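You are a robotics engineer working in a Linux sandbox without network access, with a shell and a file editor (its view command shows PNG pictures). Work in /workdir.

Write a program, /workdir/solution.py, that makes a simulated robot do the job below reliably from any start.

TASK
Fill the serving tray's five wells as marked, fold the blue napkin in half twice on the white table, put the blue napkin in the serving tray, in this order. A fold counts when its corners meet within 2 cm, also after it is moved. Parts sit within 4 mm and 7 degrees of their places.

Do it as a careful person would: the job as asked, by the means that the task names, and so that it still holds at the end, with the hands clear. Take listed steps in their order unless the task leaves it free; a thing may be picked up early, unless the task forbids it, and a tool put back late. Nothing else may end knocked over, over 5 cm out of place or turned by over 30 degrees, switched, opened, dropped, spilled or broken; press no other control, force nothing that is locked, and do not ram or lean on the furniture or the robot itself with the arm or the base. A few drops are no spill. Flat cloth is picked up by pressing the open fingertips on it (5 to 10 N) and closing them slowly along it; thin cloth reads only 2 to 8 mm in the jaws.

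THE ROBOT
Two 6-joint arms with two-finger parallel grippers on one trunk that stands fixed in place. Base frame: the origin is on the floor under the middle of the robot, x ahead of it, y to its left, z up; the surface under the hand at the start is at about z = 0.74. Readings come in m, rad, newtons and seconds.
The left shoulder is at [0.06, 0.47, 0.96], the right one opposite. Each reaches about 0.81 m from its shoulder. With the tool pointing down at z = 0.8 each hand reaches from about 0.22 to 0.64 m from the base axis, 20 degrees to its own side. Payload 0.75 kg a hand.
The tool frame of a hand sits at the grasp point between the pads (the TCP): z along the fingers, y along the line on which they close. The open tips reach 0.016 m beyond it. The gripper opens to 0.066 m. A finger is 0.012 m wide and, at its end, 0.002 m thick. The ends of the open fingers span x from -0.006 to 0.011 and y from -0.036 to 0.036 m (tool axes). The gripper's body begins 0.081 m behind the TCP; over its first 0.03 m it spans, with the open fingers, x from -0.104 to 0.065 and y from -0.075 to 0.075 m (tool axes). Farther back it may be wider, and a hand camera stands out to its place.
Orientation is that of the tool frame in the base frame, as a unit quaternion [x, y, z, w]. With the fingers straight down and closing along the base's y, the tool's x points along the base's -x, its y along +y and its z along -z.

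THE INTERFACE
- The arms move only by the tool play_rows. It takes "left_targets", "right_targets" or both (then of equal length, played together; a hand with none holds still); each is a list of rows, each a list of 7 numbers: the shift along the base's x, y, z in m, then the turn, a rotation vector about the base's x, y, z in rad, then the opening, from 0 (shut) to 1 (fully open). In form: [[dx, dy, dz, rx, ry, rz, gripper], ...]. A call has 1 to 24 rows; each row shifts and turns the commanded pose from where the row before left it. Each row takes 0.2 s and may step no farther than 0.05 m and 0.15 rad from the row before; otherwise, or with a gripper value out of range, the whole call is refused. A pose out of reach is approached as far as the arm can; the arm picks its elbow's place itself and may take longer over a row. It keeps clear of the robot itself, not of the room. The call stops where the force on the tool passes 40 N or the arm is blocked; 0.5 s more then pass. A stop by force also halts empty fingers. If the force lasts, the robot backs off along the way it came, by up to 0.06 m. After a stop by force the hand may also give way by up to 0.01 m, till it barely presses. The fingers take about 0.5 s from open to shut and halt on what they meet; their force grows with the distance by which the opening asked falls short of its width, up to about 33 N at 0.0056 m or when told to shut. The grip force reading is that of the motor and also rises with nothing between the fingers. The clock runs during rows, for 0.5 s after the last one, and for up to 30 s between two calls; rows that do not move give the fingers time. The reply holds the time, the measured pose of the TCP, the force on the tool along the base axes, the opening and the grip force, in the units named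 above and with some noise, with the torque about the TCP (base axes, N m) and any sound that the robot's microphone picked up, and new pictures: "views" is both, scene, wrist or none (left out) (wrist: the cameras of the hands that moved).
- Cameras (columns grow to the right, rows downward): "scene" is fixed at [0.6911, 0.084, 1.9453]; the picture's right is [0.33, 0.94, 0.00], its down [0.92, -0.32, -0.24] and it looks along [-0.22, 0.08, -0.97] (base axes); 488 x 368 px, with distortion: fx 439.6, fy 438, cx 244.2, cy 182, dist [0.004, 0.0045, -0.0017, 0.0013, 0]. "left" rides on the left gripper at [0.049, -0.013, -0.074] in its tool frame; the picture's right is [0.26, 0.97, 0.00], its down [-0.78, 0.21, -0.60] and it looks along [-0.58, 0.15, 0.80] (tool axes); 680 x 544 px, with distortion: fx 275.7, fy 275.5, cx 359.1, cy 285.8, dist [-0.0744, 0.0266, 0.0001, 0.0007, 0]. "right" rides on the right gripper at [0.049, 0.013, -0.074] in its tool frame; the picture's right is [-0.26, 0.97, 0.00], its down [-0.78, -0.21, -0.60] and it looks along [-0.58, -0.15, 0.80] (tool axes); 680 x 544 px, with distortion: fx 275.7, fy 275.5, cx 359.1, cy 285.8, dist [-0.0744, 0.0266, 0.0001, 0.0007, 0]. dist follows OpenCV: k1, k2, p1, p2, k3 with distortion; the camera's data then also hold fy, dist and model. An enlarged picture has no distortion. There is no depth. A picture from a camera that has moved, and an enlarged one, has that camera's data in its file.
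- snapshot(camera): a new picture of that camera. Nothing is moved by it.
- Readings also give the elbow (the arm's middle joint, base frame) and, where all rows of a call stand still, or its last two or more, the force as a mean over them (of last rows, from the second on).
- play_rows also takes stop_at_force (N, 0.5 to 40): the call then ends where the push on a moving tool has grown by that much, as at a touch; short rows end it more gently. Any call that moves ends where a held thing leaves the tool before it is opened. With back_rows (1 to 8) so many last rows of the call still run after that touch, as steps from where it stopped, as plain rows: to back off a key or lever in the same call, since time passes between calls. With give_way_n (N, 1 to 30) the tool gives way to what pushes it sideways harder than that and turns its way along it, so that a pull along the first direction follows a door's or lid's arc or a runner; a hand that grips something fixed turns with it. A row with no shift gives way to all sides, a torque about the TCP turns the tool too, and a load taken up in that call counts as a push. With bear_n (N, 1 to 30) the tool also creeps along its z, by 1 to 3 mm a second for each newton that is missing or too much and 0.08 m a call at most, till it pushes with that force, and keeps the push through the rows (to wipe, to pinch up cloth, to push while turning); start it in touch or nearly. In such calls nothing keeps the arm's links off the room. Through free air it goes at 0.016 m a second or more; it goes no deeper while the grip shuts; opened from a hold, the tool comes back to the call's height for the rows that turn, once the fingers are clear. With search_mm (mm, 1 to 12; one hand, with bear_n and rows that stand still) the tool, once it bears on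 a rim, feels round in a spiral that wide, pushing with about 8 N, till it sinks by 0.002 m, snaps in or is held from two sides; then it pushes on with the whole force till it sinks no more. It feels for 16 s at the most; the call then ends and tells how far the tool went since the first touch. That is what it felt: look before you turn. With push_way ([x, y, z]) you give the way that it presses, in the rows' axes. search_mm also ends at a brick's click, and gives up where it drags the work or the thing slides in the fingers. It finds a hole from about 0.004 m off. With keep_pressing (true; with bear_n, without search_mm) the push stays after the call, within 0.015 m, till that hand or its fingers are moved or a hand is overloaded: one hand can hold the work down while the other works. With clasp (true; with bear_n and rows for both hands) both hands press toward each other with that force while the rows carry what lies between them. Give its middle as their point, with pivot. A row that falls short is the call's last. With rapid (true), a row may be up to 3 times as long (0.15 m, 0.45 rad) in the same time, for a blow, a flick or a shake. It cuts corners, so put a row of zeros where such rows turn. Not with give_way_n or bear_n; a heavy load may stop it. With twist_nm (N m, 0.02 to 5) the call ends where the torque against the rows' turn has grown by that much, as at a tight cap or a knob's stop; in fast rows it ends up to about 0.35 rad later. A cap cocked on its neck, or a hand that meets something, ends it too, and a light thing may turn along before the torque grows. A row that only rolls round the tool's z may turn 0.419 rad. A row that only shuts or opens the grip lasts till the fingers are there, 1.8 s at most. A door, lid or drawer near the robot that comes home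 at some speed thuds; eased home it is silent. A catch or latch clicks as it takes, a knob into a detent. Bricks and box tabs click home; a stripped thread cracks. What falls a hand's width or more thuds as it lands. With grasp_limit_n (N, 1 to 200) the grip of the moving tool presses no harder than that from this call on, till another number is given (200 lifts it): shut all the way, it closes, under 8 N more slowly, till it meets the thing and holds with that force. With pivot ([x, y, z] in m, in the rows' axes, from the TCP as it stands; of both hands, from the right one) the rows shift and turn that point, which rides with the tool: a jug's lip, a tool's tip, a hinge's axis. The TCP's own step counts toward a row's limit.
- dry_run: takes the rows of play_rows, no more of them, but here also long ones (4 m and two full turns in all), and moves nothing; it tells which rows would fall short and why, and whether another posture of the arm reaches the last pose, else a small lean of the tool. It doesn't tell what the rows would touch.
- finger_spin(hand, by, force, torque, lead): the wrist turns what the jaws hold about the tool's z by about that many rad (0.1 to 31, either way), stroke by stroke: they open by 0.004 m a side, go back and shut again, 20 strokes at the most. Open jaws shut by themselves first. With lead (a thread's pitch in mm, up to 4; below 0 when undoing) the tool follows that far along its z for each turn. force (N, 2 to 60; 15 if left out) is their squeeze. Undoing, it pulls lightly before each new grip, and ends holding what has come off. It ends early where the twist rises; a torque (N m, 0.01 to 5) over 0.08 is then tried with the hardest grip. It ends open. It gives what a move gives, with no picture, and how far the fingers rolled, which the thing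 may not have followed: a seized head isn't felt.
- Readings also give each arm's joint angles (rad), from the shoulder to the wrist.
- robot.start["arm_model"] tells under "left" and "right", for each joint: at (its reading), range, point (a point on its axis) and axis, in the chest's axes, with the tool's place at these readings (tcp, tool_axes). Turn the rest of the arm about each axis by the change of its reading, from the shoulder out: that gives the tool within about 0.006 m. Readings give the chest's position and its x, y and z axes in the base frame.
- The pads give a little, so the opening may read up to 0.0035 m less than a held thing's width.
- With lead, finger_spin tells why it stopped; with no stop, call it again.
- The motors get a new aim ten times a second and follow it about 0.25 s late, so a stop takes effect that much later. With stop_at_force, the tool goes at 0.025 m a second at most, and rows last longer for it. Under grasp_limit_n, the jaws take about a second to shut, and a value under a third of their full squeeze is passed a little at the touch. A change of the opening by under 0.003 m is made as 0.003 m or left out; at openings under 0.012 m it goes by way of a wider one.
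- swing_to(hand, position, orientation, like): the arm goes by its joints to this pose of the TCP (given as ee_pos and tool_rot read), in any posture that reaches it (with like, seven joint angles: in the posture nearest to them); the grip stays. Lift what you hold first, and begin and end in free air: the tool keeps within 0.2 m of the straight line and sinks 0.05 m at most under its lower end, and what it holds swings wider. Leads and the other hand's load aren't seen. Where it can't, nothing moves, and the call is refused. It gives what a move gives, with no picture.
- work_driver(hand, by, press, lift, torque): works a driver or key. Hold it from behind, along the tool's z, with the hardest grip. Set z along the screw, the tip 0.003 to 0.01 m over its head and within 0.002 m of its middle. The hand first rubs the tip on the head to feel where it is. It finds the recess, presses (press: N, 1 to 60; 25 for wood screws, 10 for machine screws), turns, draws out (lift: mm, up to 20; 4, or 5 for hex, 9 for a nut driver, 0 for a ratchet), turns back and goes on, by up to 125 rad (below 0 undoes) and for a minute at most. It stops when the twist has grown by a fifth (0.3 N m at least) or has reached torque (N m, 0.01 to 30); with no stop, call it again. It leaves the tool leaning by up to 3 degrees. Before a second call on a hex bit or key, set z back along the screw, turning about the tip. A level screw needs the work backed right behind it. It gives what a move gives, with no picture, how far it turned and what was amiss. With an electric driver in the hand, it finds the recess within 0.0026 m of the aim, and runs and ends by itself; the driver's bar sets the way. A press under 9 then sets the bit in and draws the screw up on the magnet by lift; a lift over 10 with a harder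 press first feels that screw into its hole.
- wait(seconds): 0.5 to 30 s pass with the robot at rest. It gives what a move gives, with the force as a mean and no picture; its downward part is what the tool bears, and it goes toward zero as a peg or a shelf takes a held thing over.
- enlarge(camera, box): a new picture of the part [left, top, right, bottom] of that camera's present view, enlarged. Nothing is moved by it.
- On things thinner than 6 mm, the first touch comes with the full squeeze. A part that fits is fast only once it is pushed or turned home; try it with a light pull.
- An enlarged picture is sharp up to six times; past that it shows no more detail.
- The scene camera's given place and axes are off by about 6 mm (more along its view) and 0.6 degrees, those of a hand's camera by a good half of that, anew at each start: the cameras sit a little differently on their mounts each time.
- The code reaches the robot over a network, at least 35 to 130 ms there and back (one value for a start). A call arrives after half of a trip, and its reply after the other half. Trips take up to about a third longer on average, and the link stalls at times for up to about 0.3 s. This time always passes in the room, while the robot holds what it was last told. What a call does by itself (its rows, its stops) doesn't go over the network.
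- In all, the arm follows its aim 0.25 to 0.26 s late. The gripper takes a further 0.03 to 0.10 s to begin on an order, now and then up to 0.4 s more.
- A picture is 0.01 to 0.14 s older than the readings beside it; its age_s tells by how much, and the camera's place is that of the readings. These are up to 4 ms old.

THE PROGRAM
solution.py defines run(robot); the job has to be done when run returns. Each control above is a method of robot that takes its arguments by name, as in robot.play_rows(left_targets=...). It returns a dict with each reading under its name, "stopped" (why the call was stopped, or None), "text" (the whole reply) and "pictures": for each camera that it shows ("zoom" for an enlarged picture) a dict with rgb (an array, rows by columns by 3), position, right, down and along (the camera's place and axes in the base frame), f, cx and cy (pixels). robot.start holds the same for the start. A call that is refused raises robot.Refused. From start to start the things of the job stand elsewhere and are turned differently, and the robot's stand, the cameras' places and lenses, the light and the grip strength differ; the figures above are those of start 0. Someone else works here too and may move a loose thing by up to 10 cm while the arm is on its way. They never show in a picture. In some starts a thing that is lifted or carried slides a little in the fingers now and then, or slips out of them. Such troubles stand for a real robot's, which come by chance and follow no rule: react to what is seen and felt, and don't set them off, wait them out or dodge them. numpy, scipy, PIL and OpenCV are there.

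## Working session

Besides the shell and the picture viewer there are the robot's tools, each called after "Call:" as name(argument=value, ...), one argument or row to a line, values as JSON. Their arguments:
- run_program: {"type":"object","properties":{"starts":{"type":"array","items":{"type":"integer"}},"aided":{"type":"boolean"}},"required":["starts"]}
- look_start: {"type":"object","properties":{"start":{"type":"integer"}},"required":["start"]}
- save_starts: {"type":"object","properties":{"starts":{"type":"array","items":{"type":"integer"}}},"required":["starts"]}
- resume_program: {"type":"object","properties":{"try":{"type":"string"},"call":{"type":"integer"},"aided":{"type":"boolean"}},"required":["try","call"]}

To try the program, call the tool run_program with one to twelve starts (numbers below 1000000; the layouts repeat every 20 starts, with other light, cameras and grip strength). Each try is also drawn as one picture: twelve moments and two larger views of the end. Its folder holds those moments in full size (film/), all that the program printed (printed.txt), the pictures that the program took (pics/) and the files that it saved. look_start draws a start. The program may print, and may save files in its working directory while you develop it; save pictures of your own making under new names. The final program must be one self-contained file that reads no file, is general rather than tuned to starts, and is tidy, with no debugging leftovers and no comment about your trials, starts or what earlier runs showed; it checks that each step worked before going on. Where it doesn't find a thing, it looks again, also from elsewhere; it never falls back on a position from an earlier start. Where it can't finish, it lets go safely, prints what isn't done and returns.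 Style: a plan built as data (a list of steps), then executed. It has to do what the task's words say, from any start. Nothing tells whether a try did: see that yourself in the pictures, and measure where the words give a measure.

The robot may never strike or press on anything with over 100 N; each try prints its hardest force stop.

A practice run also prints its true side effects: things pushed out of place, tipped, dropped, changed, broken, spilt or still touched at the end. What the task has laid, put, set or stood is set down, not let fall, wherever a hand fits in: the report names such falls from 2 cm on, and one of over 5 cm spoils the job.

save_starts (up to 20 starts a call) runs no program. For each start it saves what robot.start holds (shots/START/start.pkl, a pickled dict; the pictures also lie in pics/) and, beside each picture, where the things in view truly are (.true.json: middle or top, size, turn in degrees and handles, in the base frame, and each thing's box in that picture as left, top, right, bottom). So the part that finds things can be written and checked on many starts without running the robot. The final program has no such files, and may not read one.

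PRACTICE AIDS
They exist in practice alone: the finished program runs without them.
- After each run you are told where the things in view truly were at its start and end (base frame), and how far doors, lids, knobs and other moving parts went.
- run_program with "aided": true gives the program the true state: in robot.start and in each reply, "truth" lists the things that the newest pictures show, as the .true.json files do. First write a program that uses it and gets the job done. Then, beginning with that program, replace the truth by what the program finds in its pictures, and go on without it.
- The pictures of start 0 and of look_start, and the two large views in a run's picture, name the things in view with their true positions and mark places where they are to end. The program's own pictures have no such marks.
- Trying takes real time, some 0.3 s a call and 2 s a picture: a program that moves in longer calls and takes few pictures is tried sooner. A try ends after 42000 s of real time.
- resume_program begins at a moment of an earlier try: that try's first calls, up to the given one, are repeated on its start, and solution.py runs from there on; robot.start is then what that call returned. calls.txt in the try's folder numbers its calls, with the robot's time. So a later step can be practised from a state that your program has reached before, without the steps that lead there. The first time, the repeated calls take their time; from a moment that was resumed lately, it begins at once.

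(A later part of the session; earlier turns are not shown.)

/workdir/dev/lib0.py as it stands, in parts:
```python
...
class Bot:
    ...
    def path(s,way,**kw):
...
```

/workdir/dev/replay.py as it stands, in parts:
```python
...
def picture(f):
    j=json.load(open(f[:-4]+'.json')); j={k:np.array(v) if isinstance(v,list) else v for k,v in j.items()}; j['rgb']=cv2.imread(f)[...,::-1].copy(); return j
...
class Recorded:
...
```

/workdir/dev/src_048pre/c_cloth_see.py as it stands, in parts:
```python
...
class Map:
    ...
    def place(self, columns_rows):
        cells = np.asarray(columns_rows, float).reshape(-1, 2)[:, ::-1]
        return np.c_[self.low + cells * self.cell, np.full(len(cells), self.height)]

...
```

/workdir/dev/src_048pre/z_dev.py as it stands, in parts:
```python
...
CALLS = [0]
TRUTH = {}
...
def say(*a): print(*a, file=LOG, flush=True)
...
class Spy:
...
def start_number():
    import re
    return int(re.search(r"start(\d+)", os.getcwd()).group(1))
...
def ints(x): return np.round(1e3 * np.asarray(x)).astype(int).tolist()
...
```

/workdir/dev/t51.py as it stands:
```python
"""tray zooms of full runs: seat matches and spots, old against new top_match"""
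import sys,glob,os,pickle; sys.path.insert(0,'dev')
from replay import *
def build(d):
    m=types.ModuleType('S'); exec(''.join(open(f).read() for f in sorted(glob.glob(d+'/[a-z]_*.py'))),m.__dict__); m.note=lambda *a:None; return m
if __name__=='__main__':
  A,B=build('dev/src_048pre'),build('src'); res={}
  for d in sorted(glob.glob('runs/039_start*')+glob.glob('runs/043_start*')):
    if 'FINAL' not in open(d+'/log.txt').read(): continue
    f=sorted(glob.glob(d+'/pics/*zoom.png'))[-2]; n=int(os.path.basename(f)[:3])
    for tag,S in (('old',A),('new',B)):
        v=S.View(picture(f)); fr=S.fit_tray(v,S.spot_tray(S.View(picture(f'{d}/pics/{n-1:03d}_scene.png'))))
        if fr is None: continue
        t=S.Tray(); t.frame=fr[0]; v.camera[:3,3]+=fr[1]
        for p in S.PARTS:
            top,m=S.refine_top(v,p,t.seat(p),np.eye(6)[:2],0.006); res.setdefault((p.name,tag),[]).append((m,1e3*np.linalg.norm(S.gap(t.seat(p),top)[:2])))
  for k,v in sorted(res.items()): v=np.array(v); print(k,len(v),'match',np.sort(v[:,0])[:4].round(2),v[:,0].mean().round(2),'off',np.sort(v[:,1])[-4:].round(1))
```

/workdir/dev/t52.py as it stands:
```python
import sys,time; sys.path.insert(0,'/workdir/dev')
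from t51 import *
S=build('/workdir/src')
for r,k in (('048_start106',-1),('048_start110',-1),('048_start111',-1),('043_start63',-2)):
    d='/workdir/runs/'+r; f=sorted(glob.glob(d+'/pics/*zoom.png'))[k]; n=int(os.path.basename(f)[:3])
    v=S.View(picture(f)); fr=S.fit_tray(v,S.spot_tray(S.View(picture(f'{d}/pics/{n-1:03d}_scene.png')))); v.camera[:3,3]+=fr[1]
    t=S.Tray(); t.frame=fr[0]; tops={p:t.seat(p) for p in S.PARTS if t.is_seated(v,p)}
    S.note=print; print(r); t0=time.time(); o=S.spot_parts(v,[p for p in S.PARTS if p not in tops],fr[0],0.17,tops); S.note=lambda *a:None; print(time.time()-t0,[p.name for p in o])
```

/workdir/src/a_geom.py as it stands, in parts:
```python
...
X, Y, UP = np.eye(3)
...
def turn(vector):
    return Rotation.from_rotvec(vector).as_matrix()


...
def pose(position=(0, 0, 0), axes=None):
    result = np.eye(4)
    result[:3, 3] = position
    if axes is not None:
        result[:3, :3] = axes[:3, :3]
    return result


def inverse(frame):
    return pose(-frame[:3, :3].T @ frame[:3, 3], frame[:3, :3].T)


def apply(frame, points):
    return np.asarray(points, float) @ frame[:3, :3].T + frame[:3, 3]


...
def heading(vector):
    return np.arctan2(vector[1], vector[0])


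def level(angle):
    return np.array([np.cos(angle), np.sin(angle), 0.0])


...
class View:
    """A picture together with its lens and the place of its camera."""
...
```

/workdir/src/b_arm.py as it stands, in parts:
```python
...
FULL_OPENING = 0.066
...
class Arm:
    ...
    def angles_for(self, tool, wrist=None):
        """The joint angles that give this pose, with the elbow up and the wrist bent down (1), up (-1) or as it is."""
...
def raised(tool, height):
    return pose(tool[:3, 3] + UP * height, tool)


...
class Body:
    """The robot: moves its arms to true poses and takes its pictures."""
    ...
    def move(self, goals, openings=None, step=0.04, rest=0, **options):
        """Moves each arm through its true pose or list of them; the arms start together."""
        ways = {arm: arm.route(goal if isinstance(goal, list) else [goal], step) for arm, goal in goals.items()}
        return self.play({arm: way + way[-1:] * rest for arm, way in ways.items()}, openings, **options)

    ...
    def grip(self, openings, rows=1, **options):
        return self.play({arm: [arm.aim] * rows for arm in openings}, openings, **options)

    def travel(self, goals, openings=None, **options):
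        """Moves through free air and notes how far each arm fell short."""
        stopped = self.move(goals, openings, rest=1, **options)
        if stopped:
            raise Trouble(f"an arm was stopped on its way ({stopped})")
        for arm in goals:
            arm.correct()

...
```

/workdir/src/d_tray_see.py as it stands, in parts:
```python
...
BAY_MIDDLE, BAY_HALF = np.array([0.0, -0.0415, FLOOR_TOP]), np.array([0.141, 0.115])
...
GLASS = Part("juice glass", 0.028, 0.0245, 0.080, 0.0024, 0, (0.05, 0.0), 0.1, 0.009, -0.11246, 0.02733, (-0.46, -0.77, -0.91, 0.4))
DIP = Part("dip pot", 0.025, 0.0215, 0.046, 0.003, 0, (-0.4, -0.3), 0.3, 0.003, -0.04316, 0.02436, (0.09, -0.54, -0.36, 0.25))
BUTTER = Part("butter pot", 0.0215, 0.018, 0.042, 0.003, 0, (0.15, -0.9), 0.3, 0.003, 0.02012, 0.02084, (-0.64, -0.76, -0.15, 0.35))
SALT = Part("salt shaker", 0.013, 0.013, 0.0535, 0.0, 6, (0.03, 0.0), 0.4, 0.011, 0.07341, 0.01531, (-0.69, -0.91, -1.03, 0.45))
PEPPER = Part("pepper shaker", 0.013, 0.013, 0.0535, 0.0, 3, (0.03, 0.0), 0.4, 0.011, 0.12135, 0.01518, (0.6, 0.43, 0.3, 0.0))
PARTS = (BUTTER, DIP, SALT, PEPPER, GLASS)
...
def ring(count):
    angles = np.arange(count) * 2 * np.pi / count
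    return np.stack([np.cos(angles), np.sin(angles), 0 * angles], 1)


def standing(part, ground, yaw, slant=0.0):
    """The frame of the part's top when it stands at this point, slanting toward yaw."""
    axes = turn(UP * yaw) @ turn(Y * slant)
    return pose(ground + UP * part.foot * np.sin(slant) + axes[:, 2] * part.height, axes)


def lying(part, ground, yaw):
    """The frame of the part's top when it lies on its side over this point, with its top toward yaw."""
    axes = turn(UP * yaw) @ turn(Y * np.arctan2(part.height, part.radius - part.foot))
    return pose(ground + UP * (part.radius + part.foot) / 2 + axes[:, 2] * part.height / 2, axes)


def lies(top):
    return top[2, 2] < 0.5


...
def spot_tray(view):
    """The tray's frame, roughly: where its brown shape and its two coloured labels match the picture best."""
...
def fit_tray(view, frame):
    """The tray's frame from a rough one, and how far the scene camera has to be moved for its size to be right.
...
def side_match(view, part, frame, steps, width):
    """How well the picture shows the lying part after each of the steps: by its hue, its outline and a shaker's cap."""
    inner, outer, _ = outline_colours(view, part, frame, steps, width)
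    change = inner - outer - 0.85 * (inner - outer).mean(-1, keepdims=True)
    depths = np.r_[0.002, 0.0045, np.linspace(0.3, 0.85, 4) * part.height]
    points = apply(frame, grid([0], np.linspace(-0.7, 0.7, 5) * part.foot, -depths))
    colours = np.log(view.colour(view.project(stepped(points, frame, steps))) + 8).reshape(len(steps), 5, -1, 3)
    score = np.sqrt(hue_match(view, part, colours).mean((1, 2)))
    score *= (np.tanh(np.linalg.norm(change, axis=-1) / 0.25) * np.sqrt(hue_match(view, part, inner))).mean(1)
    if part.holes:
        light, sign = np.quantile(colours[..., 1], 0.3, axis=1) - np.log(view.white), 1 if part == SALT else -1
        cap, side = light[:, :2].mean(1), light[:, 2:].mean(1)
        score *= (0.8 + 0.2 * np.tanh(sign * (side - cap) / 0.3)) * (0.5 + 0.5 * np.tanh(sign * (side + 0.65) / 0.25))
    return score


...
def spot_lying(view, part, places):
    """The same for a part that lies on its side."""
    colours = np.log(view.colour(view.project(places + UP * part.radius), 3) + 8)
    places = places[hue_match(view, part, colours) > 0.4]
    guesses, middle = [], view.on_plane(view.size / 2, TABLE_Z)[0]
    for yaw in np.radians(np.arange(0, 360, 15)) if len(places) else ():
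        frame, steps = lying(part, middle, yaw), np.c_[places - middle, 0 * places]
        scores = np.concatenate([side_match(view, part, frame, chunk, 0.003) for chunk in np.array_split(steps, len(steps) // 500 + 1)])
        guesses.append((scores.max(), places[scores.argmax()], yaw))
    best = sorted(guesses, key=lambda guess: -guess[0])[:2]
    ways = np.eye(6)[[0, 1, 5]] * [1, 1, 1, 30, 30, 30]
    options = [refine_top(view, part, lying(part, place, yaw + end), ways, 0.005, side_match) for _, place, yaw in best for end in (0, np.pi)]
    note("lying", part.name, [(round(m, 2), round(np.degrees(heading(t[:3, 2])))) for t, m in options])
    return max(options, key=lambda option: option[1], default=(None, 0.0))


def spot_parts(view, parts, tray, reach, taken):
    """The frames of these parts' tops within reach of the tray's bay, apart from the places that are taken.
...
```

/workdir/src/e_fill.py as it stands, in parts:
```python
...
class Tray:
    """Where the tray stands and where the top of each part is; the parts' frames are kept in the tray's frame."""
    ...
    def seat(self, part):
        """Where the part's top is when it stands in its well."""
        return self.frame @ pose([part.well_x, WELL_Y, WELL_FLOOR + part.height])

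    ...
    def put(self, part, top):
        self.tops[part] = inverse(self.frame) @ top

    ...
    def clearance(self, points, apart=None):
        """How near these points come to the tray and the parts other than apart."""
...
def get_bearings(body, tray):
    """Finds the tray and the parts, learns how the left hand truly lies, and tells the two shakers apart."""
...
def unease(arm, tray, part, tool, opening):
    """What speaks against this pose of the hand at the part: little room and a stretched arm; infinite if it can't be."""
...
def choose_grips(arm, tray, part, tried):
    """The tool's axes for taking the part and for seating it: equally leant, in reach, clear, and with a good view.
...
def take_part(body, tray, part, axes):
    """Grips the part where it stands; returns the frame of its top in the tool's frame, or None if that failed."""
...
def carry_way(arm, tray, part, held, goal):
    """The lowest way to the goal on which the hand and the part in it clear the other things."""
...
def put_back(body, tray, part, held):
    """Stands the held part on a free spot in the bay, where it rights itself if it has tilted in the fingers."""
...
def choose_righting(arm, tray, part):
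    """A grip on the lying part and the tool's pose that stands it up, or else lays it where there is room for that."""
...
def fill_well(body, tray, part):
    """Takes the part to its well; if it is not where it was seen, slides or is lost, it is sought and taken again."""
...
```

View /workdir/dev/t.png

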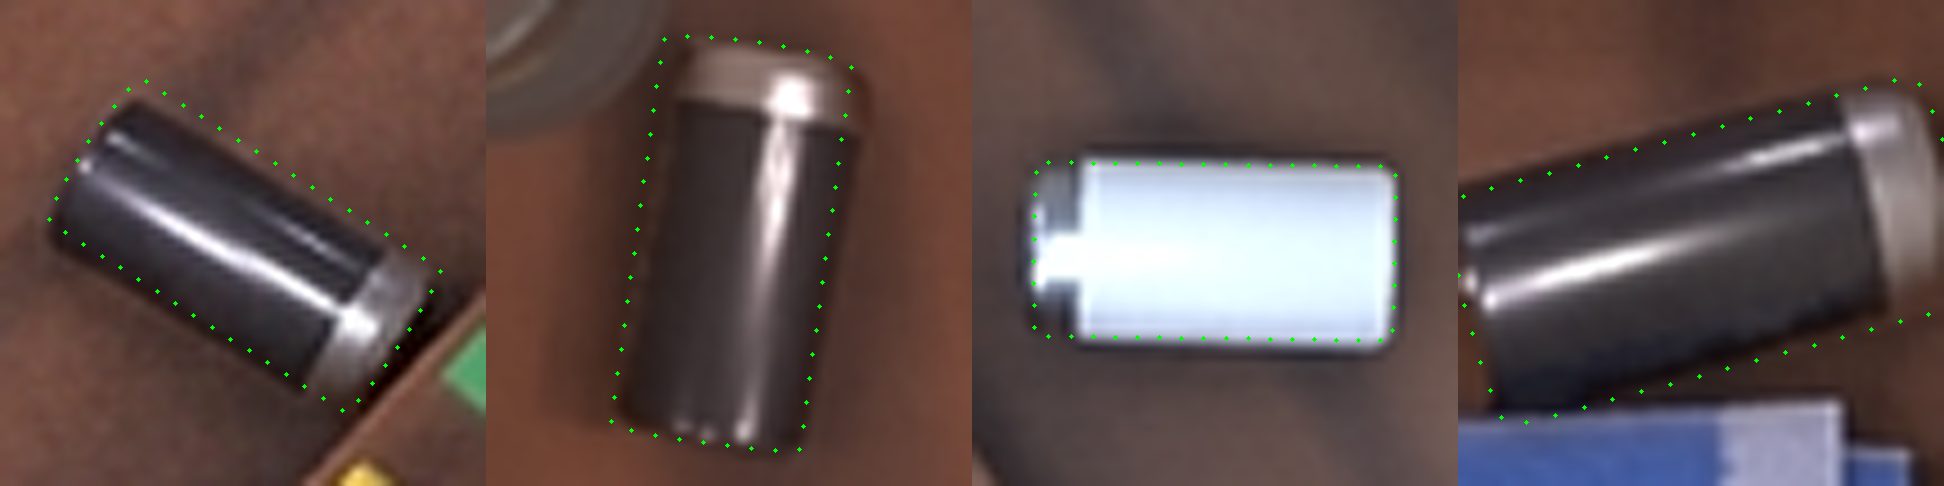

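```bash
cd /workdir && sed -i 's/inner, outer, _ = outline_colours(view, part, frame, steps, width)/inner, outer, _ = outline_colours(view, part, frame, steps, width + 0.002)/; s/side_match(view, part, frame, chunk, 0.003)/side_match(view, part, frame, chunk, 0.002)/; s#np.linalg.norm(change, axis=-1) / 0.25#np.linalg.norm(change, axis=-1) / 0.2#' src/d_tray_see.py && python3 dev/t52.py | sed 's/np.float64//g'
cat > dev/e24.py <<'E'
def knock(body, tray, part, rng):
    """test setup: lays the part down in a random direction"""
    arm = body.left
    pick, _ = choose_grips(arm, tray, part, [])
    held = take_part(body, tray, part, pick)
    if held is None: return say("KNOCK not taken")
    for _ in range(400):
        spot = apply(tray.frame, BAY_MIDDLE + rng.uniform(-1, 1, 3) * [0.115, 0.09, 0]); yaw = rng.uniform(0, 2 * np.pi)
        a = inverse(held)[:3, 1]; h = held @ pose(axes=turn(UP * (heading(a) - np.pi / 2 + np.pi * rng.integers(2))))
        top = standing(part, spot + 0.003 * UP, yaw, np.arctan2(2 * part.foot, part.height) + 0.25); place = top @ inverse(h)
        end = lying(part, spot + level(yaw) * (part.height / 2 + part.foot), yaw)
        pts = apply(end, np.concatenate([part.radius * ring(12) - UP * d for d in (0, part.height)])); pts[:, 2] = 0.755
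        if unease(arm, tray, part, place, FULL_OPENING) < 3 and tray.clearance(pts, part) > 0.002 and abs(arm.angles_for(place)[5] - arm.angles[5]) < 2.5: break
    else: say("KNOCK no place"); return put_back(body, tray, part, held)
    try: body.travel({arm: carry_way(arm, tray, part, held, raised(place, 0.04)) + [place]}, step=0.03)
    except Trouble as t: say("KNOCK", t)
    body.grip({arm: FULL_OPENING}, rows=5); body.move({arm: raised(arm.tool, 0.07)}, step=0.02)
def ptruth(part):
    t = next(t for n, t in TRUTH.items() if part.name in n and "label" not in n and "well" not in n and "tilt" in t); return t["centre"], t["tilt"]
def trial(robot):
    spy = Spy(robot); body, tray = Body(spy), Tray(); s = start_number(); rng = np.random.default_rng(s)
    pickle.dump(robot.start, open("start.pkl", "wb"))
    get_bearings(body, tray)
    for part in [(SALT, BUTTER, PEPPER), (PEPPER, DIP, GLASS), (GLASS, SALT, PEPPER)][s % 3]:
        say("STEP", part.name, CALLS[0])
        try:
            knock(body, tray, part, rng); get_bearings(body, tray); say("KNOCKED", part.name, CALLS[0], ptruth(part), part in tray.tops and (ints(apply(tray.top(part), -UP * part.height / 2)), bool(lies(tray.top(part)))))
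            fill_well(body, tray, part); say("RESULT", part.name, ptruth(part))
        except Trouble as t: say("TROUBLE", t, ptruth(part))
E
dev/build.sh dev/e24.py
cat > dev/t54.py <<'E'
"""offline: righting plans for random lying parts"""
import sys,time; sys.path.insert(0,'/workdir/dev')
from t51 import *
S=build('/workdir/src'); rng=np.random.default_rng(0); rows=[]
for n in (0,3,4,7,10,18):
    r=Recorded('043',{0:60,3:63,4:64,7:67,10:70,18:74}[n]); body,tray=S.Body(r),S.Tray(); 
    v=S.View(picture(r.d+'/pics/003_zoom.png')); tray.frame=S.fit_tray(v,S.spot_tray(S.View(picture(r.d+'/pics/002_scene.png'))))[0]
    home={p:S.inverse(tray.frame)@t for p,t in S.spot_parts(v,S.PARTS,tray.frame,0.17,{}).items()}
    for k in range(int(sys.argv[1])):
        i=rng.choice([0,1,2,2,3,3,4]); p=S.PARTS[i]; tray.tops={q:(S.inverse(tray.frame)@tray.seat(q) if j<i else home[q]) for j,q in enumerate(S.PARTS)}
        while True:
            top=S.lying(p,S.apply(tray.frame,S.BAY_MIDDLE+rng.uniform(-1,1,3)*[.13,.1,0]),rng.uniform(0,6.28))
            pts=S.apply(top,np.concatenate([p.radius*S.ring(12)-S.UP*d for d in (0,p.height/2,p.height)])); pts[:,2]=.755
            if tray.clearance(pts,p)>0.0005: break
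        tray.put(p,top); t0=time.time(); out=[]
        for stage in range(3):
            try: pick,held,width,place=S.choose_righting(body.left,tray,p)
            except S.Trouble: out.append('NONE'); break
            out.append(('lay' if S.lies(place@held) else 'stand','ends'*(width==p.height),int(np.degrees(np.arccos(-pick[2,2]))),int(np.degrees(np.arccos(-place[2,2]))),np.degrees(body.left.angles_for(place)-body.left.angles_for(pick))[3:].astype(int).tolist()))
            if out[-1][0]=='stand': break
            tray.put(p,place@held)
        print(n,p.name,(1e3*top[:2,3]).astype(int),int(np.degrees(S.heading(top[:3,2]))),round(1e3*tray.clearance(pts,p)),out,round(time.time()-t0,1),flush=True)
E
python3 dev/t54.py 7
```

```text
048_start106
lying pepper shaker [((0.72), 8), ((0.6), -169), ((0.72), 8), ((0.58), 175)]
spotted pepper shaker 0.72 [560.1 400.5 759. ] LIES
spotted juice glass 0.72 [477.2 290.9 826. ] 
3.363722562789917 ['pepper shaker', 'juice glass']
048_start110
lying pepper shaker [((0.65), -38), ((0.53), 156), ((0.65), -37), ((0.53), 142)]
spotted pepper shaker 0.65 [666.2 296.9 759. ] LIES
spotted juice glass 0.71 [698.4 328.2 826. ] 
4.0289740562438965 ['pepper shaker', 'juice glass']
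048_start111
spotted salt shaker 0.75 [527.9 374.3 799.5] 
lying salt shaker [((0.87), 138), ((0.81), -42), ((0.81), -42), ((0.87), 138)]
lying pepper shaker [((0.46), -99), ((0.31), 84), ((0.46), -99), ((0.36), 88)]
spotted salt shaker 0.87 [465.9 337.1 759. ] LIES
spotted juice glass 0.77 [536.  469.3 826. ] 
6.153975009918213 ['salt shaker', 'pepper shaker', 'juice glass']
043_start63
lying pepper shaker [((0.78), 30), ((0.65), -150), ((0.77), 34), ((0.54), -142)]
spotted pepper shaker 0.78 [568.2 465.4 759. ] LIES
2.9844815731048584 ['pepper shaker']
built
0 pepper shaker [678 358] 10 9 [('lay', '', 35, 29, [13, 28, 74]), ('stand', '', 37, 42, [-89, 10, 52])] 2.6
0 pepper shaker [550 233] -138 9 [('stand', '', 28, 54, [98, 31, -48])] 2.8
0 pepper shaker [632 366] -100 9 [('stand', '', 33, 48, [100, -13, -45])] 3.1
0 salt shaker [670 332] -39 9 [('lay', '', 24, 15, [32, 34, -99]), ('stand', '', 26, 54, [114, -26, -31])] 1.3
0 butter pot [633 323] 81 9 ['NONE'] 0.1
0 juice glass [619 294] 82 8 [('stand', '', 28, 50, [-88, 14, 38])] 9.0
0 pepper shaker [646 303] -151 9 [('stand', '', 32, 48, [95, 12, -5])] 3.1
3 butter pot [440 350] -26 6 [('lay', '', 14, 14, [-26, 29, 142]), ('stand', '', 31, 39, [-85, 19, 87])] 2.4
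3 salt shaker [623 210] -87 3 ['NONE'] 0.4
3 salt shaker [488 358] 149 4 [('lay', 'ends', 15, 15, [-3, -3, -23]), ('stand', '', 32, 48, [-112, 57, 96])] 7.0
3 dip pot [469 254] 103 9 [('stand', '', 28, 44, [-87, 61, 52])] 4.4
3 pepper shaker [496 313] -158 9 [('stand', '', 37, 42, [108, 56, -79])] 11.8
3 salt shaker [589 371] -14 1 [('lay', '', 0, 0, [0, -18, -99]), ('stand', '', 32, 48, [87, 31, -87])] 7.5
3 salt shaker [493 435] 15 9 [('stand', '', 25, 54, [-68, -12, 128])] 5.9
4 pepper shaker [459 390] 131 9 [('stand', '', 25, 54, [-88, 71, 68])] 9.9
4 pepper shaker [438 434] -107 2 [('stand', '', 32, 48, [88, 30, -95])] 8.8
4 pepper shaker [468 463] 137 9 [('stand', '', 28, 54, [-116, 76, 93])] 10.4
4 juice glass [414 331] -80 9 [('stand', '', 37, 38, [77, -17, -98])] 20.8
4 butter pot [464 406] -176 9 [('lay', '', 14, 14, [8, -20, 16]), ('stand', '', 25, 45, [118, 44, -105])] 1.9
4 salt shaker [462 466] 60 9 [('stand', '', 39, 42, [-97, -41, 88])] 5.3
4 pepper shaker [440 342] -6 9 [('lay', '', 29, 29, [95, 40, 2]), ('stand', '', 26, 54, [-85, 41, 113])] 13.4
7 salt shaker [479 511] -8 1 [('lay', 'ends', 15, 15, [27, 24, 88]), ('stand', '', 32, 48, [-81, 38, 91])] 4.9
7 salt shaker [525 500] 70 9 [('stand', '', 32, 48, [-98, -23, 89])] 3.8
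7 pepper shaker [469 407] 26 8 [('stand', '', 32, 48, [-63, -7, 111])] 7.4
7 salt shaker [431 493] 22 9 [('stand', '', 39, 42, [-49, -22, 107])] 4.1
7 salt shaker [431 481] -45 4 [('stand', '', 28, 54, [65, 0, -101])] 3.4
7 dip pot [461 503] 114 9 [('stand', '', 32, 38, [-87, 26, 72])] 3.4
7 salt shaker [435 311] -59 2 [('lay', '', 24, 15, [-24, -41, -73]), ('stand', '', 32, 48, [96, 63, -75])] 4.0
10 butter pot [591 402] -105 9 [('stand', '', 38, 33, [65, 17, -74])] 1.4
10 salt shaker [500 324] -165 9 [('stand', '', 32, 48, [106, 60, -49])] 3.1
10 pepper shaker [544 399] -6 9 [('lay', '', 0, 0, [0, 5, 102]), ('stand', '', 38, 42, [-89, 14, 58])] 8.1
10 butter pot [574 320] -149 3 [('stand', '', 39, 33, [107, 33, -49])] 1.4
10 juice glass [725 333] -1 9 [('lay', '', 29, 29, [-16, 41, 104]), ('stand', '', 25, 50, [-81, 22, 47])] 11.6
10 butter pot [550 266] -89 9 [('stand', '', 28, 45, [81, -3, -79])] 1.4
10 pepper shaker [604 292] 100 9 [('stand', '', 28, 54, [-95, 28, 31])] 7.2
18 salt shaker [564 341] 174 9 [('stand', '', 38, 42, [122, 76, -52])] 3.9
18 pepper shaker [626 398] 63 8 [('lay', 'ends', 29, 29, [-59, -3, 91]), ('stand', '', 25, 54, [-89, 13, 45])] 7.3
18 juice glass [492 411] -20 9 [('stand', '', 32, 44, [61, -32, -110])] 18.0
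18 salt shaker [442 472] -153 8 [('lay', 'ends', 15, 14, [4, 15, 7]), ('stand', '', 32, 48, [97, 56, -61])] 5.7
18 dip pot [501 476] 61 9 [('stand', '', 38, 32, [-70, -27, 74])] 3.6
18 dip pot [461 394] -110 9 [('lay', '', 30, 30, [-2, 10, 5]), ('stand', '', 26, 44, [75, 25, -57])] 3.8
18 pepper shaker [460 360] 166 8 [('lay', '', 29, 29, [-28, -16, -53]), ('stand', '', 32, 48, [-85, 27, 65])] 7.1
```

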